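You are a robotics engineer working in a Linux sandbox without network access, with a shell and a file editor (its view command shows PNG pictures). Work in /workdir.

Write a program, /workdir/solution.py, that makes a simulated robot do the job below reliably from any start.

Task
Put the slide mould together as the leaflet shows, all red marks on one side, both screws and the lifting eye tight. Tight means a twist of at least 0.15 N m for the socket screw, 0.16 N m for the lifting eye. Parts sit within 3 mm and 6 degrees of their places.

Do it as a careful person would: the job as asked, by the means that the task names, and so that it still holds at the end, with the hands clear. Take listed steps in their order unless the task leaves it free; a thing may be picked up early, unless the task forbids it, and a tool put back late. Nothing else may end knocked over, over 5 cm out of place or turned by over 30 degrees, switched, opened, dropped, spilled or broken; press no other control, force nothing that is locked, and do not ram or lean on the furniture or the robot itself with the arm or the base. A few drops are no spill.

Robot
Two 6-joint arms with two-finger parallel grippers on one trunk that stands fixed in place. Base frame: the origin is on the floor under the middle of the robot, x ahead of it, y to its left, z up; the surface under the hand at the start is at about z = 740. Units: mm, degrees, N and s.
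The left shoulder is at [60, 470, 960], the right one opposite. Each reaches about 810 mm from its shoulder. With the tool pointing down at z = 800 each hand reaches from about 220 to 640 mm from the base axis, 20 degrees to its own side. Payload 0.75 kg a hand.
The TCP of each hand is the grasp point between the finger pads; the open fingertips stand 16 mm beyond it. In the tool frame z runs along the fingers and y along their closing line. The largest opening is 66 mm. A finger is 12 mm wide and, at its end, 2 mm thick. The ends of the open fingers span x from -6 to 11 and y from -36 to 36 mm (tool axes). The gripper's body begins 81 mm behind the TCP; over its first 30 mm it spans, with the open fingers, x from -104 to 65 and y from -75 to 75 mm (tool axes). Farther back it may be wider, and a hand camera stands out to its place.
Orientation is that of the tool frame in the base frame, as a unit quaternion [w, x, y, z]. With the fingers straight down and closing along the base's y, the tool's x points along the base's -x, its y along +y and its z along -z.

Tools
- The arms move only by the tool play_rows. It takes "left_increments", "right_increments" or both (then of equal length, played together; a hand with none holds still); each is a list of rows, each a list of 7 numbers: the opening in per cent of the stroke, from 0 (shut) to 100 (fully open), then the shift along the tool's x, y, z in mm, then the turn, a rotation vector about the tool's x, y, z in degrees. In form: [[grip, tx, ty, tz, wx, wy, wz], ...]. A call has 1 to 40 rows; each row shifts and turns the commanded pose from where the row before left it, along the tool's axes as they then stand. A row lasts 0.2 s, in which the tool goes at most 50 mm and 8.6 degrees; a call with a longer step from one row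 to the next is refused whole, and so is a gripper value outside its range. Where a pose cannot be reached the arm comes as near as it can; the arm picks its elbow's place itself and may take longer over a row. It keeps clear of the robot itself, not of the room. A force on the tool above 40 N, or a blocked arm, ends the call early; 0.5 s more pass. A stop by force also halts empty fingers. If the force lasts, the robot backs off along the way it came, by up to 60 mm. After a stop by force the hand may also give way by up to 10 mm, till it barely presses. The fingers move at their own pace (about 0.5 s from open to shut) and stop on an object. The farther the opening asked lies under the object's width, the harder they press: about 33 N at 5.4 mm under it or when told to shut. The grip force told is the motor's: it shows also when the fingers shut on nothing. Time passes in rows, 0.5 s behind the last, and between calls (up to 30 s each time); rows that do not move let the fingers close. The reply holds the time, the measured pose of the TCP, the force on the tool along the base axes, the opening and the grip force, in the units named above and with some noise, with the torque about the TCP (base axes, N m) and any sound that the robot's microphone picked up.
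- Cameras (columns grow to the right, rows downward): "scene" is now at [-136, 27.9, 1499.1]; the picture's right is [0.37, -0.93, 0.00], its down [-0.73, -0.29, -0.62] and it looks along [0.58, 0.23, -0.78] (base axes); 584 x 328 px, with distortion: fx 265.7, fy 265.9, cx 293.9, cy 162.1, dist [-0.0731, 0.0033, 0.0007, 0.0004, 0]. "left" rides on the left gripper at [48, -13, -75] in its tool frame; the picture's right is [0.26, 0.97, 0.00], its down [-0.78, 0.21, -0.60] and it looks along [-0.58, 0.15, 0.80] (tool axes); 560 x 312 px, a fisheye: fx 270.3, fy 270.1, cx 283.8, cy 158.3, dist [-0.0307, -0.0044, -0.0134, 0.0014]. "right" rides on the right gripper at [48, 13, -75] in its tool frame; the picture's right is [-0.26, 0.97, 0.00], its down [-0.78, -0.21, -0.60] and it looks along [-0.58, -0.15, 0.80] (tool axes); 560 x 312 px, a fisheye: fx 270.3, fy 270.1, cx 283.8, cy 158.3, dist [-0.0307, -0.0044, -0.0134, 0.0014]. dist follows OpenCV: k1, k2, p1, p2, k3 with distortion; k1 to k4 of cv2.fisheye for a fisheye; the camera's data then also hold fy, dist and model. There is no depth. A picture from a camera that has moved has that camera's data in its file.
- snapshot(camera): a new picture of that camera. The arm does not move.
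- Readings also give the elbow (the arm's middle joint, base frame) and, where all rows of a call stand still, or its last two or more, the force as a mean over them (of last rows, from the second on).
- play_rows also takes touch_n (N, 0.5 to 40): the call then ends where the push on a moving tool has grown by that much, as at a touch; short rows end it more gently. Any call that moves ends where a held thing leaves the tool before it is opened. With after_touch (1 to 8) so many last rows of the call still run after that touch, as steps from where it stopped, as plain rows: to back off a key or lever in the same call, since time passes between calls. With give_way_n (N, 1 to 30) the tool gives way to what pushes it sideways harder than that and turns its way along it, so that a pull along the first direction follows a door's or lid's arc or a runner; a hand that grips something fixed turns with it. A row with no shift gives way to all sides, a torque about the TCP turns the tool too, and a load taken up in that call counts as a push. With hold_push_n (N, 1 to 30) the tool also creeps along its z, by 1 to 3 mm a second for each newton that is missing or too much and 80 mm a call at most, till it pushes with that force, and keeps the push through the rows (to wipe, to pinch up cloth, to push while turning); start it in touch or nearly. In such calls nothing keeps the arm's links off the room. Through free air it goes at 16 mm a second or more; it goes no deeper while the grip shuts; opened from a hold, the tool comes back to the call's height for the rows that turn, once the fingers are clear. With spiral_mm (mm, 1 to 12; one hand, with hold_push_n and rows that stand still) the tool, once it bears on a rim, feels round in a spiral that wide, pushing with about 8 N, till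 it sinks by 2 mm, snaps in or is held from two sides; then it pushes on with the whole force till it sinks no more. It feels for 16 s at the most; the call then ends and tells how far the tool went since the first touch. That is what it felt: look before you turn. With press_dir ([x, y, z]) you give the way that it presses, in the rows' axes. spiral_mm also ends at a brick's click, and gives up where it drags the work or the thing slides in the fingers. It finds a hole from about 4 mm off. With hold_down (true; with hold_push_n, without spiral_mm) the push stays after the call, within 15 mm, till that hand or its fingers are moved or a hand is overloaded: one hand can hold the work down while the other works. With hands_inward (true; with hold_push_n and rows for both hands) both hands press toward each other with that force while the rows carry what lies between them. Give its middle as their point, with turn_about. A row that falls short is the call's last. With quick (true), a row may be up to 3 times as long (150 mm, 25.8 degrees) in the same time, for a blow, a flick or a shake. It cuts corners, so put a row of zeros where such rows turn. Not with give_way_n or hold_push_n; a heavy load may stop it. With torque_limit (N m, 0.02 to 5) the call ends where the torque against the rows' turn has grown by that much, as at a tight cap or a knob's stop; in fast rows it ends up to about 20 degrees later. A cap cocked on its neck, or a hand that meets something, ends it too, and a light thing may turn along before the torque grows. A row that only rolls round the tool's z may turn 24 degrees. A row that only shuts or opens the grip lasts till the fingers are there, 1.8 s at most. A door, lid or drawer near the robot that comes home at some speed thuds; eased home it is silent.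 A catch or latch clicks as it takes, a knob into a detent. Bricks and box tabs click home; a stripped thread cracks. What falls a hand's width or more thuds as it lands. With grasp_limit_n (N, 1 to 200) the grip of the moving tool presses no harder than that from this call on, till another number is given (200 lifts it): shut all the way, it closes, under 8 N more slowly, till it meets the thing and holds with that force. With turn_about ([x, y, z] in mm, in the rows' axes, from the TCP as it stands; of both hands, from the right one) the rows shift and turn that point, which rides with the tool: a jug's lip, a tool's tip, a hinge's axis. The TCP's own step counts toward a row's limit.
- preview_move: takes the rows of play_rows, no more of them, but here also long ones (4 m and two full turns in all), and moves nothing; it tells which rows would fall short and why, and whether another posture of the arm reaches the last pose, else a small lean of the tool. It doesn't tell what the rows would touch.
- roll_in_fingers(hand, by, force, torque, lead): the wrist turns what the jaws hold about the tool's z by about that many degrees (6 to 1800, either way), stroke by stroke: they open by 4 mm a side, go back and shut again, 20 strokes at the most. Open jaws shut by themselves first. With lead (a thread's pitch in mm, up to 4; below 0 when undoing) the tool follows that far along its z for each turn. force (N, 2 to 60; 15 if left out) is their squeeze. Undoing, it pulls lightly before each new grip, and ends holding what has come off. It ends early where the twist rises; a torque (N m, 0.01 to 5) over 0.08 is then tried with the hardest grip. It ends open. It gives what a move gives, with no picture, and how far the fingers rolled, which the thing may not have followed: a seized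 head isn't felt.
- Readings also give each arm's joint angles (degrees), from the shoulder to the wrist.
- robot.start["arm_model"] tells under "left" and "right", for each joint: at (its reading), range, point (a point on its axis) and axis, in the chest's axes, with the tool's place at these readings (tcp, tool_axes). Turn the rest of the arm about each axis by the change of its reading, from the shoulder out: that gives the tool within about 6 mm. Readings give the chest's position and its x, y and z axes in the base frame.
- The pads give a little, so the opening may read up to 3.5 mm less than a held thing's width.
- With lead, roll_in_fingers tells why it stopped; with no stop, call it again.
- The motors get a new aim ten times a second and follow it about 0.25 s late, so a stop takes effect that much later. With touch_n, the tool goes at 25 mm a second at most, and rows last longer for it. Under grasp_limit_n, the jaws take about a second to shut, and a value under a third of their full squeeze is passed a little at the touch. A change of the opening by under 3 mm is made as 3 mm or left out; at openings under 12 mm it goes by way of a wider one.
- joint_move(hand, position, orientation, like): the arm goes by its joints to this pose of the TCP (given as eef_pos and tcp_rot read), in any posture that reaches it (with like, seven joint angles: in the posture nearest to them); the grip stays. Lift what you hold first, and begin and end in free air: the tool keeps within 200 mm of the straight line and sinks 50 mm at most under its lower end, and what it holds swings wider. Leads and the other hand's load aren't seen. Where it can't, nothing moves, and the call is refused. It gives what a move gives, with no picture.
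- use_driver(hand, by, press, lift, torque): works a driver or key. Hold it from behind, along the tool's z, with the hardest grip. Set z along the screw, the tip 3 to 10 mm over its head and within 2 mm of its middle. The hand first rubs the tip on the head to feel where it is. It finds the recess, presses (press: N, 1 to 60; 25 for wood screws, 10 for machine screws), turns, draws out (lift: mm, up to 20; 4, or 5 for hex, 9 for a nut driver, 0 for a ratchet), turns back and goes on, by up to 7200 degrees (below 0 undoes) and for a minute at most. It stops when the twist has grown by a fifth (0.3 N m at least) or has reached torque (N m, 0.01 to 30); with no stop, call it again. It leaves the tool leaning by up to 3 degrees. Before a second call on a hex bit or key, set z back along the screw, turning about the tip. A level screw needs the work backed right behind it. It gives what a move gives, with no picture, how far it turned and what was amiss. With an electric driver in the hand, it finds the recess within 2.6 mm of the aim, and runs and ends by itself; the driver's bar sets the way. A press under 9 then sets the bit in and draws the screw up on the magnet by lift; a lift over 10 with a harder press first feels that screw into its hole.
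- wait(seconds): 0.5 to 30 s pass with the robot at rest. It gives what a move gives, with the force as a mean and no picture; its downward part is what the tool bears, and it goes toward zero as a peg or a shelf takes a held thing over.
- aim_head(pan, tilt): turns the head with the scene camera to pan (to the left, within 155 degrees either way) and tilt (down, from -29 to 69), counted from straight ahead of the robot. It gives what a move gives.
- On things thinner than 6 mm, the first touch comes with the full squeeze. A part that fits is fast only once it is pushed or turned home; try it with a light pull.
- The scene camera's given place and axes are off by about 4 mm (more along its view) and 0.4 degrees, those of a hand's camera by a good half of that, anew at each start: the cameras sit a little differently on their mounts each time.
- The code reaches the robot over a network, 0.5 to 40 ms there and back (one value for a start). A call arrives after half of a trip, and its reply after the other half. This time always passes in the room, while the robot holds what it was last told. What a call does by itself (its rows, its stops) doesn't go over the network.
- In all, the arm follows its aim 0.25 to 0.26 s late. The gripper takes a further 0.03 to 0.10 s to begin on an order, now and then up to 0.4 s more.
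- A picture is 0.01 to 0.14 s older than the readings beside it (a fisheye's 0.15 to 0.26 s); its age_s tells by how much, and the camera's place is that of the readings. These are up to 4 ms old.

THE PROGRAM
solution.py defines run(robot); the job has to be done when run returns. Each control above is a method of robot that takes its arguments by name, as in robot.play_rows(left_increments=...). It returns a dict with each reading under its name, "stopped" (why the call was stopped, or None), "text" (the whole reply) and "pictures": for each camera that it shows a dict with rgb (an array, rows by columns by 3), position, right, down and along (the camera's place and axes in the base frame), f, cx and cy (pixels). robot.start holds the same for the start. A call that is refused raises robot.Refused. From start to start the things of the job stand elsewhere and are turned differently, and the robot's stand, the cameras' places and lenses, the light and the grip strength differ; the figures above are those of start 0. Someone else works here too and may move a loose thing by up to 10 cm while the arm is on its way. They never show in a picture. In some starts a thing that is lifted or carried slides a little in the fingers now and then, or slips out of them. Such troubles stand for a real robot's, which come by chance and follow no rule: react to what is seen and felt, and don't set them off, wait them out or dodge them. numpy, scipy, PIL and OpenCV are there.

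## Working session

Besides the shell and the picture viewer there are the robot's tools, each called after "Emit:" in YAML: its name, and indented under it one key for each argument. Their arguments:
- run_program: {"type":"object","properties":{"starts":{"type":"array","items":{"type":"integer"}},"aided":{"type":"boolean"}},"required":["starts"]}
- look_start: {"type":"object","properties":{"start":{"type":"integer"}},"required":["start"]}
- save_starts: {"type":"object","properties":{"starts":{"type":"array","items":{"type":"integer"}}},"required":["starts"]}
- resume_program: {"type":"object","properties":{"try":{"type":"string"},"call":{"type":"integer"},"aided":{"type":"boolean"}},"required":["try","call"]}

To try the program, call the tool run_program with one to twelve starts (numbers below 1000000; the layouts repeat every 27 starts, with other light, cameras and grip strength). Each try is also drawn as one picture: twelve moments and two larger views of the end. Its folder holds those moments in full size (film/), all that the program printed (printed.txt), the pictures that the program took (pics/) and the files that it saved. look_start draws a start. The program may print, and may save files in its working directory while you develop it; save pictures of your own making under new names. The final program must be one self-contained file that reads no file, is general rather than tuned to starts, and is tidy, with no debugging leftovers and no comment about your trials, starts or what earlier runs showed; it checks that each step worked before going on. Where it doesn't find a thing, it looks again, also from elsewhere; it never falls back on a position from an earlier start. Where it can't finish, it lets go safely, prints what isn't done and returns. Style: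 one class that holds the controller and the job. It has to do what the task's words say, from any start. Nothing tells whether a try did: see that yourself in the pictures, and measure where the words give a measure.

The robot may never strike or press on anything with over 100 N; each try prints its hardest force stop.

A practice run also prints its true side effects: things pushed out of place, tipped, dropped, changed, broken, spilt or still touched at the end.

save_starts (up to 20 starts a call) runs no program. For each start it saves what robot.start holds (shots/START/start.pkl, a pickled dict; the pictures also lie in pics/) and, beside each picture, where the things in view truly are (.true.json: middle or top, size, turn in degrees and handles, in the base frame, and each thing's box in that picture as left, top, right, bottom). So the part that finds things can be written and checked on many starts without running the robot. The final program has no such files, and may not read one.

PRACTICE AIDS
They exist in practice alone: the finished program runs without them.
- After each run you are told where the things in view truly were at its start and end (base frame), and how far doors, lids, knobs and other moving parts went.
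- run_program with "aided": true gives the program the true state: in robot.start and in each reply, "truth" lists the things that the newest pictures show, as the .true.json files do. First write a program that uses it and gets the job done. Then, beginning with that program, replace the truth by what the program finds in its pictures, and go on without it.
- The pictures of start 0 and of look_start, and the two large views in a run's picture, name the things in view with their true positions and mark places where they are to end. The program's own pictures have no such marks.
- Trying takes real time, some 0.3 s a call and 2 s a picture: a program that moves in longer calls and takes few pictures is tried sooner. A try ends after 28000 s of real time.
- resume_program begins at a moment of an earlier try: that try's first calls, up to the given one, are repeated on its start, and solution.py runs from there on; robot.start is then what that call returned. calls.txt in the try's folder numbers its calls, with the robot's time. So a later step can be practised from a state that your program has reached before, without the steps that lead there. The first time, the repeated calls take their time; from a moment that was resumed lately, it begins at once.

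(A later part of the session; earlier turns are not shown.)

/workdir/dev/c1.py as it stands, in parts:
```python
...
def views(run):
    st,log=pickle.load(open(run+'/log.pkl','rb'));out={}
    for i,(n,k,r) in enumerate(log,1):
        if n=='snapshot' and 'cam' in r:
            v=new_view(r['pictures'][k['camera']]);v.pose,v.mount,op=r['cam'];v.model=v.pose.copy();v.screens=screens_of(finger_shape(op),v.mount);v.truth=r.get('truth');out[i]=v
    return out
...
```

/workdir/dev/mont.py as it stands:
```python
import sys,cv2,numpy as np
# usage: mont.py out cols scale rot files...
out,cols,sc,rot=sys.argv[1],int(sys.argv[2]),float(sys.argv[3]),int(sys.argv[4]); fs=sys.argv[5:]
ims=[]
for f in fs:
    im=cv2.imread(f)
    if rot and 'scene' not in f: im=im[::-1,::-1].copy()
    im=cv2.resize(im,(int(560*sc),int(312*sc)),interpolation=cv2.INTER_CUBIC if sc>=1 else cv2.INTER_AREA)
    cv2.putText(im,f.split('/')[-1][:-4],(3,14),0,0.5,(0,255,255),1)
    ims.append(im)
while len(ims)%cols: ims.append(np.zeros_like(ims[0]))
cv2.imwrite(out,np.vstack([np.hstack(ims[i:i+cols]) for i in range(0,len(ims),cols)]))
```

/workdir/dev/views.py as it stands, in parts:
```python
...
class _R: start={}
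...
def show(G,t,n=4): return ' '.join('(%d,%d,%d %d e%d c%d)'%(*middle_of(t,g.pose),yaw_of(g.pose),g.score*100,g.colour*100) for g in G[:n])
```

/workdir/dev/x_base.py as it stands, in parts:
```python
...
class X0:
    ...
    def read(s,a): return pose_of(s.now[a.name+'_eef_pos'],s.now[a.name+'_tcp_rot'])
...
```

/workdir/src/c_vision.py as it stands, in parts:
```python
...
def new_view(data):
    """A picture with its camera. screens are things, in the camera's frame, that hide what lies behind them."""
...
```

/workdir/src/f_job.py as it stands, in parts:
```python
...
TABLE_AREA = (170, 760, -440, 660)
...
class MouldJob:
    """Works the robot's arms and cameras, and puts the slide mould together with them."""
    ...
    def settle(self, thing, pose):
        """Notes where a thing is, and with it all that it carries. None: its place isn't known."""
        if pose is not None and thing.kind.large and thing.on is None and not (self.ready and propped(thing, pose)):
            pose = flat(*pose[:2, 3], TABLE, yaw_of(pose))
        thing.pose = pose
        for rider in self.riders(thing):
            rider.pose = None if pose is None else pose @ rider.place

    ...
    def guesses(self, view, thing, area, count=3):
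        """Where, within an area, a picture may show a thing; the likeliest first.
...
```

Emit:
run_program:
  starts: [183,184,185,186,187,188,189,190,191,192,193,194]
  aided: false

```text
start 183: the program ran to its end; ended at 2027 s after 1114 calls; force stops 0; side effects: none; picture: runs/054_start183/film.png
truly, at the start (base frame, mm): mould base middle [411.0, 82.0, 756.0], turned -36.0 degrees; tread insert middle [233.0, -208.0, 744.0], turned -93.0 degrees; size plug middle [409.0, -303.0, 767.0], turned -98.0 degrees; date plug middle [403.0, -352.0, 767.0], turned -98.0 degrees; guide pin middle [522.0, -217.0, 775.0], turned -98.0 degrees; guide pin middle [515.0, -267.0, 775.0], turned -98.0 degrees; guide pin middle [508.0, -316.0, 775.0], turned -98.0 degrees; guide pin middle [502.0, -366.0, 775.0], turned -98.0 degrees; cavity plate middle [274.0, 394.0, 753.0], turned -82.0 degrees; last core middle [313.0, -223.0, 753.0], turned 87.0 degrees; top plate middle [450.0, 366.0, 755.0], turned -81.0 degrees; sprue bush middle [628.0, -343.0, 753.0], turned -94.0 degrees; washer middle [421.0, -204.0, 771.0], turned -98.0 degrees; washer middle [414.0, -253.0, 771.0], turned -98.0 degrees; socket screw middle [472.0, -211.0, 770.0], turned -98.0 degrees; socket screw middle [466.0, -260.0, 770.0], turned -98.0 degrees
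truly, at the end (base frame, mm): mould base middle [411.0, 82.0, 756.0], turned -36.0 degrees; guide pin middle [517.0, 58.0, 777.0], turned -47.0 degrees; guide pin middle [467.0, -11.0, 776.0], turned -61.0 degrees; guide pin middle [305.0, 106.0, 777.0], turned -74.0 degrees; cavity plate middle [412.0, 82.0, 778.0], turned -36.0 degrees; top plate middle [412.0, 82.0, 806.0], turned -36.0 degrees; sprue bush middle [376.0, 109.0, 804.0], turned -40.0 degrees; washer middle [436.0, 119.0, 804.0], turned 33.0 degrees; washer middle [385.0, 45.0, 804.0], turned -12.0 degrees; socket screw middle [437.0, 119.0, 786.0], turned -155.0 degrees; socket screw middle [384.0, 45.0, 786.0], turned -78.0 degrees; lifting eye middle [481.0, 32.0, 818.0], turned 129.0 degrees; short divider middle [340.0, 585.0, 792.0], turned 0.0 degrees; short divider middle [340.0, 620.0, 792.0], turned 0.0 degrees; short divider middle [340.0, 550.0, 792.0], turned 0.0 degrees; wide slotted block middle [340.0, 585.0, 751.0], turned 0.0 degrees
  176 s  Mishap: the fingers did not get down to the eye.
  306 s  The insert is in its place.
  386 s  The size plug is in its place.
  468 s  The date plug is in its place.
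  509 s  The pin is in its place.
  587 s  The pin is in its place.
  629 s  The pin is in its place.
  703 s  The pin is in its place.
  761 s  The cavity plate is in its place.
  875 s  The core is in its place.
  930 s  The top plate is in its place.
 1237 s  The eye is in its place and tight.
 1296 s  Mishap: the bush slipped out of the fingers.
 1365 s  The bush is in its place.
 1426 s  The washer is in its place.
 1511 s  The washer is in its place.
 1752 s  The screw is in its place and tight.
 2014 s  The screw is in its place and tight.
 2017 s  The mould is put together.

start 184: the program ran to its end; ended at 2205 s after 1237 calls; force stops 0; side effects: none; picture: runs/054_start184/film.png
truly, at the start (base frame, mm): mould base middle [406.0, 219.0, 756.0], turned 78.0 degrees; tread insert middle [226.0, -44.0, 744.0], turned -82.0 degrees; size plug middle [440.0, -150.0, 767.0], turned -81.0 degrees; date plug middle [448.0, -199.0, 767.0], turned -81.0 degrees; guide pin middle [523.0, -35.0, 775.0], turned -81.0 degrees; guide pin middle [531.0, -84.0, 775.0], turned -81.0 degrees; guide pin middle [539.0, -134.0, 775.0], turned -81.0 degrees; guide pin middle [547.0, -183.0, 775.0], turned -81.0 degrees; cavity plate middle [283.0, 496.0, 753.0], turned -96.0 degrees; last core middle [308.0, -162.0, 753.0], turned 88.0 degrees; top plate middle [447.0, 490.0, 755.0], turned -88.0 degrees; sprue bush middle [574.0, 81.0, 753.0], turned -180.0 degrees; washer middle [422.0, -51.0, 771.0], turned -81.0 degrees; washer middle [430.0, -101.0, 771.0], turned -81.0 degrees; socket screw middle [473.0, -43.0, 770.0], turned -81.0 degrees; socket screw middle [481.0, -92.0, 770.0], turned -81.0 degrees
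truly, at the end (base frame, mm): mould base middle [405.0, 220.0, 756.0], turned 78.0 degrees; guide pin middle [468.0, 309.0, 776.0], turned -23.0 degrees; guide pin middle [342.0, 131.0, 776.0], turned -59.0 degrees; guide pin middle [426.0, 113.0, 776.0], turned -23.0 degrees; cavity plate middle [406.0, 221.0, 778.0], turned 78.0 degrees; top plate middle [405.0, 221.0, 806.0], turned 78.0 degrees; sprue bush middle [396.0, 176.0, 804.0], turned 124.0 degrees; washer middle [360.0, 230.0, 804.0], turned -83.0 degrees; socket screw middle [360.0, 230.0, 786.0], turned -164.0 degrees; lifting eye middle [422.0, 304.0, 818.0], turned 153.0 degrees; short divider middle [340.0, 700.0, 792.0], turned 0.0 degrees; short divider middle [340.0, 735.0, 792.0], turned 0.0 degrees; short divider middle [340.0, 770.0, 792.0], turned 0.0 degrees; wide slotted block middle [340.0, 735.0, 751.0], turned 0.0 degrees; purple left-foot toddler slide middle [260.0, 850.0, 764.0], turned 94.0 degrees; pink right-foot toddler slide middle [440.0, 850.0, 764.0], turned 86.0 degrees
  366 s  The insert is in its place.
  450 s  The size plug is in its place.
  532 s  The date plug is in its place.
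  631 s  The pin is in its place.
  704 s  The pin is in its place.
  792 s  The pin is in its place.
  869 s  The pin is in its place.
  937 s  The cavity plate is in its place.
 1032 s  The core is in its place.
 1096 s  The top plate is in its place.
 1394 s  The eye is in its place and tight.
 1435 s  The bush is in its place.
 1513 s  The washer is in its place.
 1564 s  The washer is in its place.
 1846 s  The screw is in its place and tight.
 2185 s  The screw is in its place and tight.
 2198 s  The mould is put together.

start 185: the program ran to its end; ended at 2277 s after 1259 calls; force stops 1, the hardest at 40 N; side effects: none; picture: runs/054_start185/film.png
truly, at the start (base frame, mm): mould base middle [468.0, 168.0, 756.0], turned -162.0 degrees; tread insert middle [286.0, -159.0, 744.0], turned -83.0 degrees; size plug middle [438.0, -226.0, 767.0], turned -92.0 degrees; date plug middle [437.0, -276.0, 767.0], turned -92.0 degrees; guide pin middle [541.0, -129.0, 775.0], turned -92.0 degrees; guide pin middle [540.0, -179.0, 775.0], turned -92.0 degrees; guide pin middle [538.0, -229.0, 775.0], turned -92.0 degrees; guide pin middle [537.0, -279.0, 775.0], turned -92.0 degrees; cavity plate middle [292.0, 402.0, 753.0], turned -101.0 degrees; last core middle [341.0, 7.0, 753.0], turned 173.0 degrees; top plate middle [498.0, 425.0, 755.0], turned -93.0 degrees; sprue bush middle [626.0, -182.0, 753.0], turned -36.0 degrees; washer middle [439.0, -126.0, 771.0], turned -92.0 degrees; washer middle [438.0, -176.0, 771.0], turned -92.0 degrees; socket screw middle [491.0, -127.0, 770.0], turned -92.0 degrees; socket screw middle [490.0, -177.0, 770.0], turned -92.0 degrees
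truly, at the end (base frame, mm): mould base middle [468.0, 168.0, 756.0], turned -162.0 degrees; guide pin middle [387.0, 96.0, 776.0], turned -61.0 degrees; guide pin middle [550.0, 239.0, 777.0], turned -16.0 degrees; cavity plate middle [468.0, 167.0, 778.0], turned -162.0 degrees; top plate middle [468.0, 167.0, 806.0], turned -163.0 degrees; sprue bush middle [511.0, 180.0, 804.0], turned 42.0 degrees; washer middle [483.0, 124.0, 804.0], turned -53.0 degrees; washer middle [454.0, 210.0, 804.0], turned 133.0 degrees; socket screw middle [483.0, 124.0, 786.0], turned -107.0 degrees; socket screw middle [454.0, 212.0, 786.0], turned -166.0 degrees; lifting eye middle [387.0, 142.0, 818.0], turned -44.0 degrees; short divider middle [390.0, 600.0, 792.0], turned 0.0 degrees; short divider middle [390.0, 635.0, 792.0], turned 0.0 degrees; short divider middle [390.0, 670.0, 792.0], turned 0.0 degrees; wide slotted block middle [390.0, 635.0, 751.0], turned 0.0 degrees; purple left-foot toddler slide middle [310.0, 750.0, 764.0], turned 94.0 degrees
  252 s  The insert is in its place.
  336 s  The size plug is in its place.
  420 s  The date plug is in its place.
  499 s  The pin is in its place.
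  596 s  The pin is in its place.
  674 s  The pin is in its place.
  717 s  The pin is in its place.
  779 s  The cavity plate is in its place.
  842 s  The core is in its place.
  892 s  The top plate is in its place.
  922 s  Mishap: the eye slipped out of the fingers.
 1269 s  The eye is in its place and tight.
 1346 s  The bush is in its place.
 1448 s  The washer is in its place.
 1532 s  The washer is in its place.
 1836 s  The screw is in its place and tight.
 2257 s  The screw is in its place and tight.
 2270 s  The mould is put together.

start 186: the program ran to its end; ended at 2289 s after 1270 calls; force stops 1, the hardest at 40 N; side effects: none; picture: runs/054_start186/film.png
truly, at the start (base frame, mm): mould base middle [503.0, 187.0, 756.0], turned -96.0 degrees; tread insert middle [260.0, -42.0, 744.0], turned -89.0 degrees; size plug middle [462.0, -139.0, 767.0], turned -87.0 degrees; date plug middle [465.0, -189.0, 767.0], turned -87.0 degrees; guide pin middle [556.0, -33.0, 775.0], turned -87.0 degrees; guide pin middle [559.0, -83.0, 775.0], turned -87.0 degrees; guide pin middle [561.0, -133.0, 775.0], turned -87.0 degrees; guide pin middle [564.0, -183.0, 775.0], turned -87.0 degrees; cavity plate middle [319.0, 495.0, 753.0], turned -91.0 degrees; last core middle [368.0, -70.0, 753.0], turned 94.0 degrees; top plate middle [514.0, 476.0, 755.0], turned -81.0 degrees; sprue bush middle [354.0, -219.0, 753.0], turned 111.0 degrees; washer middle [454.0, -39.0, 771.0], turned -87.0 degrees; socket screw middle [506.0, -36.0, 770.0], turned -87.0 degrees; socket screw middle [509.0, -86.0, 770.0], turned -87.0 degrees; lifting eye middle [643.0, -183.0, 748.0], turned -91.0 degrees
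truly, at the end (base frame, mm): mould base middle [503.0, 186.0, 756.0], turned -96.0 degrees; guide pin middle [536.0, 82.0, 777.0], turned -62.0 degrees; guide pin middle [471.0, 290.0, 777.0], turned -39.0 degrees; cavity plate middle [504.0, 186.0, 778.0], turned -96.0 degrees; top plate middle [504.0, 185.0, 806.0], turned -96.0 degrees; sprue bush middle [509.0, 230.0, 804.0], turned 106.0 degrees; washer middle [549.0, 181.0, 804.0], turned -54.0 degrees; washer middle [458.0, 191.0, 804.0], turned -161.0 degrees; socket screw middle [549.0, 182.0, 786.0], turned 156.0 degrees; socket screw middle [458.0, 191.0, 786.0], turned -77.0 degrees; lifting eye middle [496.0, 101.0, 818.0], turned 144.0 degrees; short divider middle [390.0, 700.0, 792.0], turned 0.0 degrees; short divider middle [390.0, 735.0, 792.0], turned 0.0 degrees; short divider middle [390.0, 770.0, 792.0], turned 0.0 degrees; wide slotted block middle [390.0, 735.0, 751.0], turned 0.0 degrees; purple left-foot toddler slide middle [310.0, 850.0, 764.0], turned 94.0 degrees
  224 s  The insert is in its place.
  307 s  The size plug is in its place.
  385 s  The date plug is in its place.
  461 s  The pin is in its place.
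  535 s  The pin is in its place.
  612 s  The pin is in its place.
  690 s  The pin is in its place.
  786 s  The cavity plate is in its place.
  860 s  The core is in its place.
  907 s  The top plate is in its place.
 1208 s  The eye is in its place and tight.
 1282 s  The bush is in its place.
 1368 s  The washer is in its place.
 1409 s  The washer is in its place.
 1870 s  The screw is in its place and tight.
 1930 s  Mishap: the screw slipped out of the fingers.
 2269 s  The screw is in its place and tight.
 2283 s  The mould is put together.

start 187: the program ran to its end; ended at 2321 s after 1256 calls; force stops 0; side effects: none; picture: runs/054_start187/film.png
truly, at the start (base frame, mm): mould base middle [462.0, 142.0, 756.0], turned 150.0 degrees; tread insert middle [267.0, -137.0, 744.0], turned -102.0 degrees; size plug middle [479.0, -225.0, 767.0], turned -84.0 degrees; date plug middle [484.0, -275.0, 767.0], turned -84.0 degrees; guide pin middle [568.0, -116.0, 775.0], turned -84.0 degrees; guide pin middle [573.0, -166.0, 775.0], turned -84.0 degrees; guide pin middle [578.0, -216.0, 775.0], turned -84.0 degrees; guide pin middle [583.0, -265.0, 775.0], turned -84.0 degrees; cavity plate middle [297.0, 437.0, 753.0], turned -95.0 degrees; last core middle [356.0, -169.0, 753.0], turned -89.0 degrees; top plate middle [460.0, 405.0, 755.0], turned 95.0 degrees; sprue bush middle [556.0, -329.0, 753.0], turned -55.0 degrees; washer middle [467.0, -126.0, 771.0], turned -84.0 degrees; washer middle [472.0, -176.0, 771.0], turned -84.0 degrees; socket screw middle [524.0, -171.0, 770.0], turned -84.0 degrees; lifting eye middle [545.0, -17.0, 748.0], turned 103.0 degrees
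truly, at the end (base frame, mm): mould base middle [462.0, 142.0, 756.0], turned 150.0 degrees; guide pin middle [354.0, 155.0, 777.0], turned -42.0 degrees; guide pin middle [527.0, 55.0, 777.0], turned -42.0 degrees; guide pin middle [570.0, 129.0, 776.0], turned -19.0 degrees; cavity plate middle [462.0, 143.0, 778.0], turned 150.0 degrees; top plate middle [461.0, 143.0, 806.0], turned 149.0 degrees; sprue bush middle [500.0, 121.0, 804.0], turned -26.0 degrees; washer middle [438.0, 103.0, 804.0], turned -83.0 degrees; washer middle [484.0, 183.0, 804.0], turned 83.0 degrees; socket screw middle [439.0, 102.0, 786.0], turned 77.0 degrees; socket screw middle [485.0, 182.0, 786.0], turned -138.0 degrees; lifting eye middle [388.0, 186.0, 818.0], turned -46.0 degrees; short divider middle [390.0, 600.0, 792.0], turned 0.0 degrees; short divider middle [390.0, 635.0, 792.0], turned 0.0 degrees; short divider middle [390.0, 670.0, 792.0], turned 0.0 degrees; wide slotted block middle [390.0, 635.0, 751.0], turned 0.0 degrees
  340 s  The insert is in its place.
  422 s  The size plug is in its place.
  503 s  The date plug is in its place.
  583 s  The pin is in its place.
  659 s  The pin is in its place.
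  735 s  The pin is in its place.
  808 s  The pin is in its place.
  858 s  The cavity plate is in its place.
  958 s  The core is in its place.
 1062 s  The top plate is in its place.
 1372 s  The eye is in its place and tight.
 1443 s  The bush is in its place.
 1529 s  The washer is in its place.
 1613 s  The washer is in its place.
 1914 s  The screw is in its place and tight.
 2309 s  The screw is in its place and tight.
 2312 s  The mould is put together.

start 188: the program ran to its end; ended at 2153 s after 1193 calls; force stops 0; side effects: none; picture: runs/054_start188/film.png
truly, at the start (base frame, mm): mould base middle [448.0, 107.0, 756.0], turned -180.0 degrees; tread insert middle [269.0, -147.0, 744.0], turned -98.0 degrees; size plug middle [457.0, -160.0, 767.0], turned -93.0 degrees; date plug middle [454.0, -210.0, 767.0], turned -93.0 degrees; guide pin middle [563.0, -66.0, 775.0], turned -93.0 degrees; guide pin middle [560.0, -116.0, 775.0], turned -93.0 degrees; guide pin middle [557.0, -166.0, 775.0], turned -93.0 degrees; guide pin middle [554.0, -216.0, 775.0], turned -93.0 degrees; cavity plate middle [291.0, 379.0, 753.0], turned -91.0 degrees; last core middle [364.0, -138.0, 753.0], turned -85.0 degrees; top plate middle [464.0, 418.0, 755.0], turned 74.0 degrees; sprue bush middle [632.0, -72.0, 753.0], turned 61.0 degrees; washer middle [461.0, -60.0, 771.0], turned -93.0 degrees; washer middle [458.0, -110.0, 771.0], turned -93.0 degrees; socket screw middle [510.0, -113.0, 770.0], turned -93.0 degrees; lifting eye middle [480.0, -7.0, 748.0], turned -36.0 degrees
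truly, at the end (base frame, mm): mould base middle [448.0, 107.0, 756.0], turned -180.0 degrees; guide pin middle [348.0, 63.0, 776.0], turned -79.0 degrees; guide pin middle [548.0, 65.0, 777.0], turned -45.0 degrees; guide pin middle [548.0, 151.0, 776.0], turned -31.0 degrees; cavity plate middle [449.0, 107.0, 778.0], turned -180.0 degrees; top plate middle [447.0, 107.0, 806.0], turned -180.0 degrees; sprue bush middle [492.0, 107.0, 804.0], turned 77.0 degrees; washer middle [448.0, 61.0, 804.0], turned -67.0 degrees; washer middle [449.0, 152.0, 804.0], turned -66.0 degrees; socket screw middle [449.0, 61.0, 786.0], turned 174.0 degrees; socket screw middle [448.0, 153.0, 786.0], turned -140.0 degrees; lifting eye middle [362.0, 106.0, 818.0], turned -45.0 degrees; short divider middle [390.0, 650.0, 792.0], turned 0.0 degrees; short divider middle [390.0, 685.0, 792.0], turned 0.0 degrees; short divider middle [390.0, 720.0, 792.0], turned 0.0 degrees; wide slotted block middle [390.0, 685.0, 751.0], turned 0.0 degrees
  298 s  The insert is in its place.
  378 s  The size plug is in its place.
  458 s  The date plug is in its place.
  546 s  The pin is in its place.
  636 s  The pin is in its place.
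  712 s  The pin is in its place.
  753 s  The pin is in its place.
  820 s  The cavity plate is in its place.
  916 s  The core is in its place.
  978 s  The top plate is in its place.
 1280 s  The eye is in its place and tight.
 1363 s  The bush is in its place.
 1448 s  The washer is in its place.
 1528 s  The washer is in its place.
 1857 s  The screw is in its place and tight.
 2140 s  The screw is in its place and tight.
 2142 s  The mould is put together.

start 189: the program ran to its end; ended at 1984 s after 1079 calls; force stops 1, the hardest at 40 N; side effects: none; picture: runs/054_start189/film.png
truly, at the start (base frame, mm): mould base middle [425.0, 85.0, 756.0], turned 98.0 degrees; tread insert middle [279.0, -179.0, 744.0], turned -97.0 degrees; size plug middle [462.0, -298.0, 767.0], turned -89.0 degrees; date plug middle [463.0, -348.0, 767.0], turned -89.0 degrees; guide pin middle [560.0, -196.0, 775.0], turned -89.0 degrees; guide pin middle [561.0, -246.0, 775.0], turned -89.0 degrees; guide pin middle [562.0, -296.0, 775.0], turned -89.0 degrees; guide pin middle [563.0, -346.0, 775.0], turned -89.0 degrees; cavity plate middle [292.0, 364.0, 753.0], turned -100.0 degrees; last core middle [383.0, -151.0, 753.0], turned -86.0 degrees; top plate middle [479.0, 362.0, 755.0], turned -88.0 degrees; sprue bush middle [507.0, -89.0, 753.0], turned 46.0 degrees; washer middle [458.0, -198.0, 771.0], turned -89.0 degrees; washer middle [459.0, -248.0, 771.0], turned -89.0 degrees; socket screw middle [510.0, -197.0, 770.0], turned -89.0 degrees; socket screw middle [511.0, -247.0, 770.0], turned -89.0 degrees
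truly, at the end (base frame, mm): mould base middle [424.0, 86.0, 756.0], turned 98.0 degrees; guide pin middle [453.0, 191.0, 776.0], turned -49.0 degrees; guide pin middle [395.0, -19.0, 777.0], turned -49.0 degrees; guide pin middle [480.0, -8.0, 777.0], turned -49.0 degrees; cavity plate middle [423.0, 86.0, 778.0], turned 98.0 degrees; top plate middle [423.0, 87.0, 806.0], turned 97.0 degrees; sprue bush middle [429.0, 42.0, 804.0], turned 53.0 degrees; washer middle [379.0, 80.0, 804.0], turned -38.0 degrees; socket screw middle [379.0, 80.0, 786.0], turned -22.0 degrees; lifting eye middle [412.0, 171.0, 818.0], turned 141.0 degrees; short divider middle [390.0, 585.0, 792.0], turned 0.0 degrees; short divider middle [390.0, 620.0, 792.0], turned 0.0 degrees; short divider middle [390.0, 550.0, 792.0], turned 0.0 degrees; purple left-foot toddler slide middle [310.0, 700.0, 764.0], turned 94.0 degrees; wide slotted block middle [390.0, 585.0, 751.0], turned 0.0 degrees; green left-foot toddler slide middle [310.0, 790.0, 764.0], turned -94.0 degrees
  220 s  Mishap: the insert slipped out of the fingers.
  276 s  The insert is in its place.
  329 s  The size plug is in its place.
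  356 s  Mishap: the date plug is not where it was.
  452 s  The date plug is in its place.
  492 s  The pin is in its place.
  534 s  The pin is in its place.
  607 s  The pin is in its place.
  681 s  The pin is in its place.
  734 s  The cavity plate is in its place.
  798 s  Mishap: the core slipped out of the fingers.
  870 s  The core is in its place.
  935 s  The top plate is in its place.
 1249 s  The eye is in its place and tight.
 1288 s  The bush is in its place.
 1371 s  The washer is in its place.
 1415 s  The washer is in its place.
 1681 s  The screw is in its place and tight.
 1964 s  The screw is in its place and tight.
 1978 s  The mould is put together.

start 190: the program ran to its end; ended at 2058 s after 1150 calls; force stops 0; side effects: none; picture: runs/054_start190/film.png
truly, at the start (base frame, mm): mould base middle [462.0, 276.0, 756.0], turned 43.0 degrees; tread insert middle [253.0, 11.0, 744.0], turned -90.0 degrees; size plug middle [498.0, -110.0, 767.0], turned -80.0 degrees; date plug middle [507.0, -159.0, 767.0], turned -80.0 degrees; guide pin middle [580.0, 6.0, 775.0], turned -80.0 degrees; guide pin middle [588.0, -43.0, 775.0], turned -80.0 degrees; guide pin middle [597.0, -92.0, 775.0], turned -80.0 degrees; guide pin middle [605.0, -142.0, 775.0], turned -80.0 degrees; cavity plate middle [308.0, 571.0, 753.0], turned -108.0 degrees; last core middle [362.0, -22.0, 753.0], turned 88.0 degrees; top plate middle [483.0, 540.0, 755.0], turned -93.0 degrees; sprue bush middle [397.0, -155.0, 753.0], turned -164.0 degrees; washer middle [488.0, -61.0, 771.0], turned -80.0 degrees; socket screw middle [530.0, -3.0, 770.0], turned -80.0 degrees; socket screw middle [539.0, -52.0, 770.0], turned -80.0 degrees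; lifting eye middle [309.0, -27.0, 748.0], turned 63.0 degrees
truly, at the end (base frame, mm): mould base middle [461.0, 277.0, 756.0], turned 43.0 degrees; guide pin middle [358.0, 241.0, 776.0], turned -14.0 degrees; guide pin middle [417.0, 178.0, 776.0], turned -36.0 degrees; cavity plate middle [461.0, 278.0, 778.0], turned 43.0 degrees; top plate middle [460.0, 278.0, 806.0], turned 43.0 degrees; sprue bush middle [428.0, 247.0, 804.0], turned -76.0 degrees; washer middle [430.0, 310.0, 804.0], turned -133.0 degrees; washer middle [492.0, 244.0, 804.0], turned -13.0 degrees; socket screw middle [430.0, 311.0, 786.0], turned -117.0 degrees; socket screw middle [492.0, 243.0, 786.0], turned -46.0 degrees; lifting eye middle [523.0, 335.0, 818.0], turned -17.0 degrees; short divider middle [390.0, 750.0, 792.0], turned 0.0 degrees; short divider middle [390.0, 785.0, 792.0], turned 0.0 degrees; short divider middle [390.0, 820.0, 792.0], turned 0.0 degrees; wide slotted block middle [390.0, 785.0, 751.0], turned 0.0 degrees; purple left-foot toddler slide middle [310.0, 900.0, 764.0], turned 94.0 degrees
  210 s  The insert is in its place.
  292 s  The size plug is in its place.
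  372 s  The date plug is in its place.
  469 s  The pin is in its place.
  544 s  The pin is in its place.
  636 s  The pin is in its place.
  691 s  The pin is in its place.
  750 s  The cavity plate is in its place.
  829 s  The core is in its place.
  890 s  The top plate is in its place.
  967 s  Mishap: the eye slipped out of the fingers.
 1259 s  The eye is in its place and tight.
 1336 s  The bush is in its place.
 1415 s  The washer is in its place.
 1463 s  The washer is in its place.
 1765 s  The screw is in its place and tight.
 2048 s  The screw is in its place and tight.
 2050 s  The mould is put together.

start 191: the program ran to its end; ended at 1873 s after 1042 calls; force stops 0; side effects: none; picture: runs/054_start191/film.png
truly, at the start (base frame, mm): mould base middle [402.0, 156.0, 756.0], turned -91.0 degrees; tread insert middle [268.0, -19.0, 744.0], turned -95.0 degrees; size plug middle [476.0, -123.0, 767.0], turned -83.0 degrees; date plug middle [482.0, -173.0, 767.0], turned -83.0 degrees; guide pin middle [564.0, -12.0, 775.0], turned -83.0 degrees; guide pin middle [570.0, -61.0, 775.0], turned -83.0 degrees; guide pin middle [576.0, -111.0, 775.0], turned -83.0 degrees; guide pin middle [581.0, -161.0, 775.0], turned -83.0 degrees; cavity plate middle [294.0, 504.0, 753.0], turned -97.0 degrees; last core middle [383.0, -82.0, 753.0], turned -86.0 degrees; top plate middle [478.0, 450.0, 755.0], turned 72.0 degrees; sprue bush middle [692.0, -132.0, 753.0], turned -102.0 degrees; washer middle [462.0, -24.0, 771.0], turned -83.0 degrees; washer middle [468.0, -74.0, 771.0], turned -83.0 degrees; socket screw middle [514.0, -18.0, 770.0], turned -83.0 degrees; socket screw middle [520.0, -67.0, 770.0], turned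 -83.0 degrees
truly, at the end (base frame, mm): mould base middle [402.0, 156.0, 756.0], turned -91.0 degrees; guide pin middle [442.0, 55.0, 777.0], turned -58.0 degrees; guide pin middle [356.0, 57.0, 776.0], turned -59.0 degrees; guide pin middle [362.0, 257.0, 777.0], turned -35.0 degrees; cavity plate middle [402.0, 156.0, 778.0], turned -92.0 degrees; top plate middle [403.0, 155.0, 806.0], turned -92.0 degrees; sprue bush middle [404.0, 200.0, 804.0], turned -29.0 degrees; washer middle [447.0, 155.0, 804.0], turned 97.0 degrees; washer middle [356.0, 156.0, 804.0], turned -116.0 degrees; socket screw middle [448.0, 155.0, 786.0], turned 147.0 degrees; socket screw middle [356.0, 157.0, 786.0], turned -152.0 degrees; lifting eye middle [400.0, 70.0, 818.0], turned -47.0 degrees; short divider middle [390.0, 700.0, 792.0], turned 0.0 degrees; short divider middle [390.0, 735.0, 792.0], turned 0.0 degrees; short divider middle [390.0, 770.0, 792.0], turned 0.0 degrees; wide slotted block middle [390.0, 735.0, 751.0], turned 0.0 degrees
  210 s  The insert is in its place.
  293 s  The size plug is in its place.
  374 s  The date plug is in its place.
  458 s  The pin is in its place.
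  549 s  The pin is in its place.
  589 s  The pin is in its place.
  632 s  The pin is in its place.
  681 s  The cavity plate is in its place.
  762 s  The core is in its place.
  821 s  The top plate is in its place.
 1122 s  The eye is in its place and tight.
 1199 s  The bush is in its place.
 1287 s  The washer is in its place.
 1337 s  The washer is in its place.
 1624 s  The screw is in its place and tight.
 1862 s  The screw is in its place and tight.
 1864 s  The mould is put together.

start 192: the program ran to its end; ended at 2080 s after 1171 calls; force stops 0; side effects: none; picture: runs/054_start192/film.png
truly, at the start (base frame, mm): mould base middle [475.0, 147.0, 756.0], turned 3.0 degrees; tread insert middle [259.0, -51.0, 744.0], turned -94.0 degrees; size plug middle [483.0, -168.0, 767.0], turned -83.0 degrees; date plug middle [488.0, -218.0, 767.0], turned -83.0 degrees; guide pin middle [570.0, -57.0, 775.0], turned -83.0 degrees; guide pin middle [576.0, -107.0, 775.0], turned -83.0 degrees; guide pin middle [582.0, -157.0, 775.0], turned -83.0 degrees; guide pin middle [588.0, -206.0, 775.0], turned -83.0 degrees; cavity plate middle [312.0, 491.0, 753.0], turned -91.0 degrees; last core middle [380.0, -52.0, 753.0], turned -99.0 degrees; top plate middle [497.0, 374.0, 755.0], turned 104.0 degrees; sprue bush middle [547.0, 52.0, 753.0], turned -107.0 degrees; washer middle [469.0, -69.0, 771.0], turned -83.0 degrees; washer middle [475.0, -119.0, 771.0], turned -83.0 degrees; socket screw middle [521.0, -63.0, 770.0], turned -83.0 degrees; socket screw middle [527.0, -113.0, 770.0], turned -83.0 degrees
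truly, at the end (base frame, mm): mould base middle [475.0, 147.0, 756.0], turned 3.0 degrees; guide pin middle [573.0, 195.0, 777.0], turned 126.0 degrees; guide pin middle [577.0, 109.0, 777.0], turned -31.0 degrees; guide pin middle [373.0, 186.0, 777.0], turned -38.0 degrees; guide pin middle [377.0, 100.0, 777.0], turned -37.0 degrees; cavity plate middle [475.0, 147.0, 778.0], turned 3.0 degrees; top plate middle [474.0, 148.0, 806.0], turned 3.0 degrees; sprue bush middle [429.0, 147.0, 804.0], turned -75.0 degrees; washer middle [473.0, 193.0, 804.0], turned 109.0 degrees; socket screw middle [473.0, 193.0, 786.0], turned -67.0 degrees; lifting eye middle [559.0, 152.0, 818.0], turned 153.0 degrees; short divider middle [390.0, 700.0, 792.0], turned 0.0 degrees; short divider middle [390.0, 735.0, 792.0], turned 0.0 degrees; short divider middle [390.0, 770.0, 792.0], turned 0.0 degrees; wide slotted block middle [390.0, 735.0, 751.0], turned 0.0 degrees; purple left-foot toddler slide middle [310.0, 850.0, 764.0], turned 94.0 degrees
  267 s  The insert is in its place.
  347 s  The size plug is in its place.
  426 s  The date plug is in its place.
  466 s  The pin is in its place.
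  542 s  The pin is in its place.
  622 s  The pin is in its place.
  727 s  The pin is in its place.
  777 s  The cavity plate is in its place.
  849 s  The core is in its place.
  902 s  The top plate is in its place.
 1212 s  The eye is in its place and tight.
 1254 s  The bush is in its place.
 1335 s  The washer is in its place.
 1430 s  The washer is in its place.
 1771 s  The screw is in its place and tight.
 2070 s  The screw is in its place and tight.
 2072 s  The mould is put together.

start 193: the program ran to its end; ended at 2309 s after 877 calls; force stops 0; side effects: none; picture: runs/054_start193/film.png
truly, at the start (base frame, mm): mould base middle [470.0, 154.0, 756.0], turned -94.0 degrees; tread insert middle [267.0, -26.0, 744.0], turned -97.0 degrees; size plug middle [467.0, -160.0, 767.0], turned -90.0 degrees; date plug middle [467.0, -210.0, 767.0], turned -90.0 degrees; guide pin middle [566.0, -60.0, 775.0], turned -90.0 degrees; guide pin middle [566.0, -110.0, 775.0], turned -90.0 degrees; guide pin middle [567.0, -159.0, 775.0], turned -90.0 degrees; guide pin middle [567.0, -209.0, 775.0], turned -90.0 degrees; cavity plate middle [332.0, 421.0, 753.0], turned -83.0 degrees; last core middle [363.0, -101.0, 753.0], turned -91.0 degrees; top plate middle [514.0, 430.0, 755.0], turned -96.0 degrees; sprue bush middle [623.0, -127.0, 753.0], turned 22.0 degrees; washer middle [464.0, -60.0, 771.0], turned -90.0 degrees; washer middle [464.0, -110.0, 771.0], turned -90.0 degrees; socket screw middle [516.0, -60.0, 770.0], turned -90.0 degrees; socket screw middle [516.0, -110.0, 770.0], turned -90.0 degrees
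truly, at the end (base frame, mm): mould base middle [470.0, 154.0, 756.0], turned -94.0 degrees; guide pin middle [506.0, 51.0, 777.0], turned -60.0 degrees; guide pin middle [420.0, 57.0, 777.0], turned -60.0 degrees; guide pin middle [520.0, 251.0, 776.0], turned -17.0 degrees; guide pin middle [434.0, 257.0, 777.0], turned -36.0 degrees; cavity plate middle [470.0, 153.0, 778.0], turned -94.0 degrees; last core middle [470.0, 152.0, 794.0], turned -94.0 degrees; top plate middle [470.0, 154.0, 806.0], turned -95.0 degrees; sprue bush middle [710.0, -123.0, 752.0], turned 93.0 degrees; socket screw middle [515.0, -61.0, 770.0], turned -90.0 degrees; socket screw middle [515.0, -111.0, 770.0], turned -90.0 degrees; lifting eye middle [463.0, 70.0, 818.0], turned -51.0 degrees; short divider middle [390.0, 650.0, 792.0], turned 0.0 degrees; short divider middle [390.0, 685.0, 792.0], turned 0.0 degrees; short divider middle [390.0, 720.0, 792.0], turned 0.0 degrees; wide slotted block middle [390.0, 685.0, 751.0], turned 0.0 degrees
  229 s  The insert is in its place.
  311 s  The size plug is in its place.
  393 s  The date plug is in its place.
  467 s  The pin is in its place.
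  540 s  The pin is in its place.
  580 s  The pin is in its place.
  663 s  The pin is in its place.
  711 s  The cavity plate is in its place.
  766 s  The core is in its place.
  814 s  The top plate is in its place.
 1121 s  The eye is in its place and tight.
 1134 s  Mishap: there is no way to take the bush to its place.
 1197 s  Mishap: there is no way to take the bush to its place.
 1260 s  Mishap: there is no way to take the bush to its place.
 1324 s  Mishap: there is no way to take the bush to its place.
 1387 s  Mishap: there is no way to take the bush to its place.
 1450 s  Mishap: there is no way to take the bush to its place.
 1513 s  Mishap: there is no way to take the bush to its place.
 1576 s  Mishap: there is no way to take the bush to its place.
 1639 s  Mishap: there is no way to take the bush to its place.
 1702 s  Mishap: there is no way to take the bush to its place.
 1765 s  Mishap: there is no way to take the bush to its place.
 1828 s  Mishap: there is no way to take the bush to its place.
 1891 s  Mishap: there is no way to take the bush to its place.
 1955 s  Mishap: there is no way to take the bush to its place.
 2019 s  Mishap: there is no way to take the bush to its place.
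 2082 s  Mishap: there is no way to take the bush to its place.
 2146 s  Mishap: there is no way to take the bush to its place.
 2209 s  Mishap: there is no way to take the bush to its place.
 2273 s  Mishap: there is no way to take the bush to its place.
 2273 s  Stopped: there is no way to take the bush to its place. Not done: bush, washer, washer, screw, screw.

start 194: the program ran to its end; ended at 71 s after 36 calls; force stops 0; side effects: none; picture: runs/054_start194/film.png
truly, at the start (base frame, mm): mould base middle [470.0, 224.0, 756.0], turned -136.0 degrees; tread insert middle [268.0, 2.0, 744.0], turned -73.0 degrees; size plug middle [482.0, -151.0, 767.0], turned -100.0 degrees; date plug middle [473.0, -200.0, 767.0], turned -100.0 degrees; guide pin middle [598.0, -70.0, 775.0], turned -100.0 degrees; guide pin middle [589.0, -119.0, 775.0], turned -100.0 degrees; guide pin middle [580.0, -168.0, 775.0], turned -100.0 degrees; guide pin middle [572.0, -218.0, 775.0], turned -100.0 degrees; cavity plate middle [283.0, 496.0, 753.0], turned -89.0 degrees; last core middle [368.0, -83.0, 753.0], turned -94.0 degrees; top plate middle [476.0, 494.0, 755.0], turned 110.0 degrees; sprue bush middle [427.0, 57.0, 753.0], turned -146.0 degrees; washer middle [497.0, -52.0, 771.0], turned -100.0 degrees; washer middle [489.0, -101.0, 771.0], turned -100.0 degrees; socket screw middle [548.0, -61.0, 770.0], turned -100.0 degrees; socket screw middle [540.0, -111.0, 770.0], turned -100.0 degrees
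truly, at the end (base frame, mm): mould base middle [470.0, 224.0, 756.0], turned -136.0 degrees; tread insert middle [268.0, 2.0, 744.0], turned -73.0 degrees; size plug middle [482.0, -151.0, 767.0], turned -100.0 degrees; guide pin middle [598.0, -70.0, 775.0], turned -100.0 degrees; guide pin middle [589.0, -119.0, 775.0], turned -100.0 degrees; guide pin middle [580.0, -168.0, 775.0], turned -100.0 degrees; guide pin middle [572.0, -218.0, 775.0], turned -100.0 degrees; cavity plate middle [283.0, 496.0, 753.0], turned -89.0 degrees; last core middle [368.0, -83.0, 753.0], turned -94.0 degrees; top plate middle [476.0, 494.0, 755.0], turned 110.0 degrees; sprue bush middle [427.0, 57.0, 753.0], turned -146.0 degrees; socket screw middle [548.0, -61.0, 770.0], turned -100.0 degrees; socket screw middle [540.0, -111.0, 770.0], turned -100.0 degrees; lifting eye middle [500.0, 44.0, 748.0], turned 156.0 degrees; short divider middle [390.0, 700.0, 792.0], turned 0.0 degrees; short divider middle [390.0, 735.0, 792.0], turned 0.0 degrees
   65 s  Stopped: the right hand sees too little to find its bearings. Not done: insert, size plug, date plug, pin, pin, pin, pin, cavity plate, core, top plate, eye, bush, washer, washer, screw, screw.
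```

```bash
cd /workdir; cp solution.py old/final054.py; ls runs/054_start194 runs/054_start194/pics | head -50; python3 dev/mont.py v/m1.png 3 0.8 0 runs/054_start194/pics/0[0-9][0-9]_right.png; sed -n '/    def first_sight/,/    def confirm/p' src/f_job.py | head -5
```

```text
runs/054_start194:
calls.txt
film
film.png
pics
printed.txt
solution.py

runs/054_start194/pics:
000_left.json
000_left.png
000_right.json
000_right.png
000_scene.json
000_scene.png
008_scene.json
008_scene.png
011_left.json
011_left.png
014_left.json
014_left.png
018_left.json
018_left.png
022_left.json
022_left.png
025_left.json
025_left.png
029_left.json
029_left.png
033_left.json
033_left.png
035_right.json
035_right.png
041_right.json
041_right.png
045_right.json
045_right.png
    def first_sight(self, view, thing):
        """Finds a large thing in a picture from a hand whose place is as yet some degrees and centimetres off."""
        best = None
        for pose in spot(view, self.marks(thing, 0), new_ground(square(thing.pose[:3, 3], 45)),
                         yaw_of(thing.pose) + np.arange(-9, 10, 3), 3, 2):
```

View /workdir/runs/054_start193/film.png

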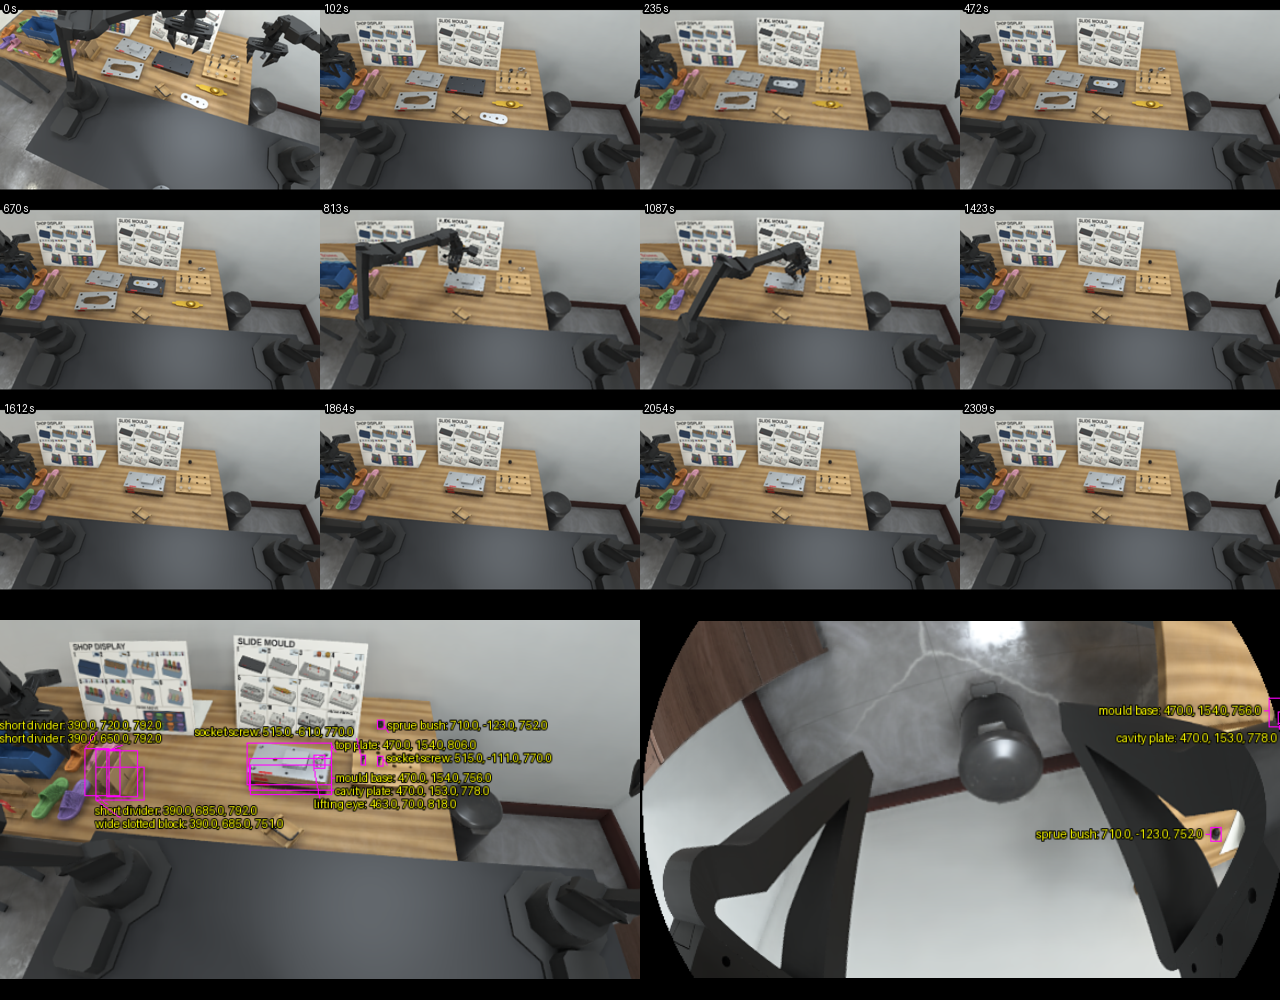

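View /workdir/runs/054_start194/film.png

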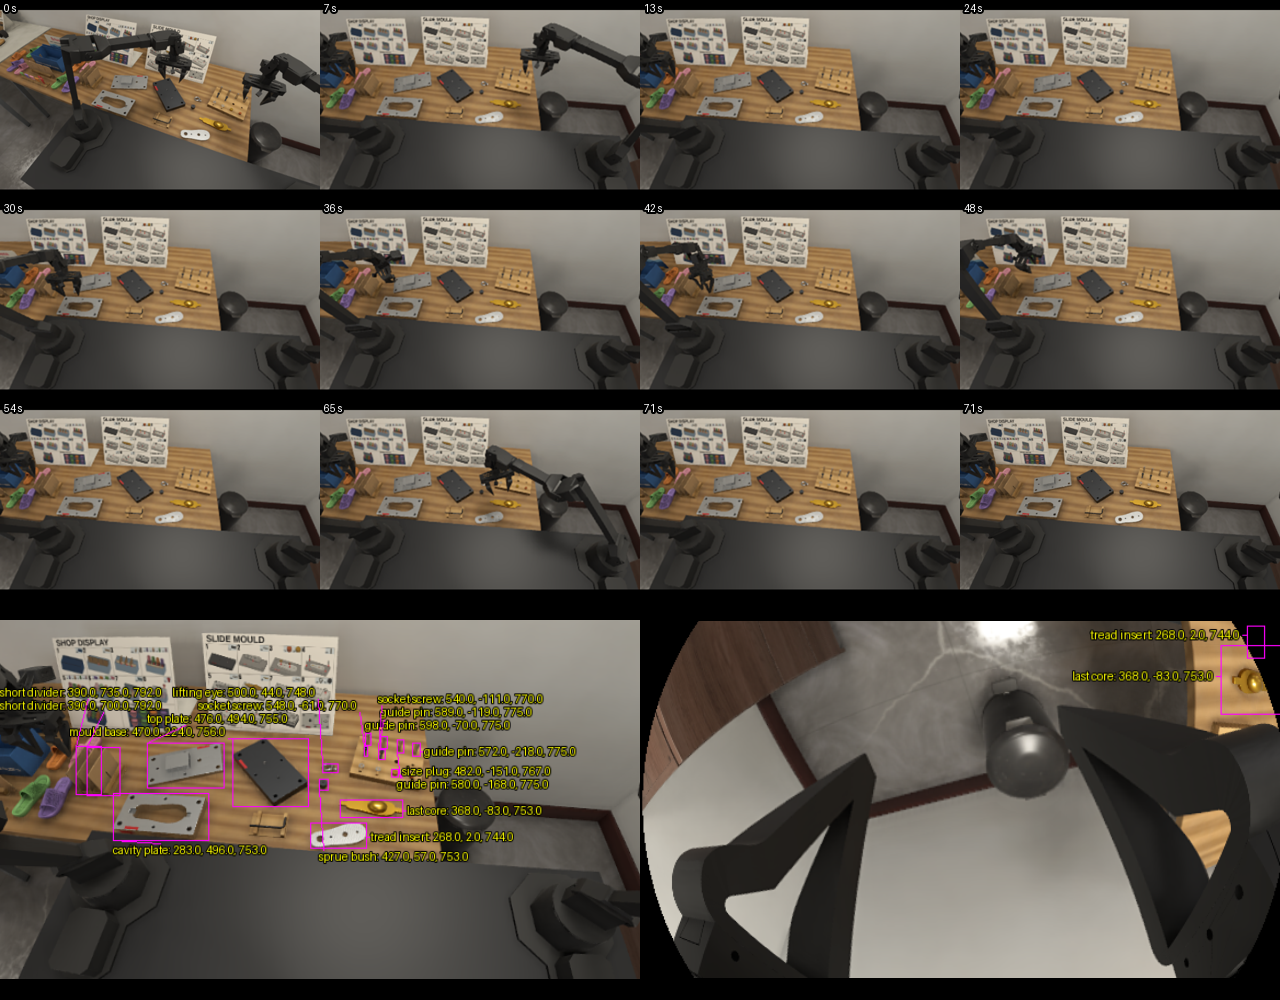

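```bash
cd /workdir; cat > /tmp/t5.py <<'E'
exec(open('/workdir/dev/views.py').read())
def load(f):
    d=json.load(open(f[:-3]+'json'));d=d.get('camera',d)
    return new_view(dict(d,rgb=cv2.imread(f)[...,::-1]))
s=MouldJob(_R());v=load('runs/054_start194/pics/008_scene.png');s.overlook=lambda:v
for t in s.things[:5]:
    G=s.guesses(v,t,TABLE_AREA);print(t.name,show(G,t))
    if G[0].score>0.45: s.settle(t,G[0].pose)
E
python3 /tmp/t5.py; python3 -c "
import cv2
a=cv2.imread('/workdir/runs/054_start194/pics/008_scene.png');cv2.imwrite('/workdir/v/m2.png',cv2.resize(a[60:260,60:460],None,fx=3,fy=3,interpolation=cv2.INTER_CUBIC))"; ls runs/054_start193/pics/*scene.png | tr '\n' ' ' | sed 's/runs.054_start193.pics.//g'; grep -n "" runs/054_start193/calls.txt | sed -n '/ 8[12][0-9]\.[0-9] s/p' | head -5
```

```text
base (758,464,755 -64 e23 c20) (228,452,756 178 e23 c14) (170,629,754 134 e8 c20)
top plate (478,492,753 109 e84 c-30) (168,609,753 105 e29 c21) (745,479,754 -74 e19 c20) (288,497,762 -89 e65 c-31)
cavity plate (284,492,753 -89 e90 c-13) (167,419,751 85 e42 c6) (752,438,753 -107 e24 c22) (167,631,751 133 e14 c23)
core (370,-82,752 -93 e82 c14) (363,-84,753 81 e54 c20) (358,-102,753 79 e41 c19) (659,362,754 -90 e58 c-6)
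rack (273,-346,754 135 e11 c49) (269,-338,757 133 e12 c40) (249,-325,753 138 e13 c34)
000_scene.png 008_scene.png 063_scene.png 097_scene.png 130_scene.png 191_scene.png 253_scene.png 306_scene.png 358_scene.png 391_scene.png 449_scene.png 450_scene.png 485_scene.png 486_scene.png 523_scene.png 524_scene.png 558_scene.png 707_scene.png 712_scene.png 725_scene.png 737_scene.png 749_scene.png 761_scene.png 773_scene.png 785_scene.png 797_scene.png 809_scene.png 821_scene.png 833_scene.png 845_scene.png 857_scene.png 869_scene.png 881_scene.png 893_scene.png 905_scene.png 917_scene.png 507:507 810.0 s play_rows
508:508 811.6 s play_rows
509:509 813.2 s play_rows
510:510 814.2 s wait
511:511 814.2 s snapshot
```

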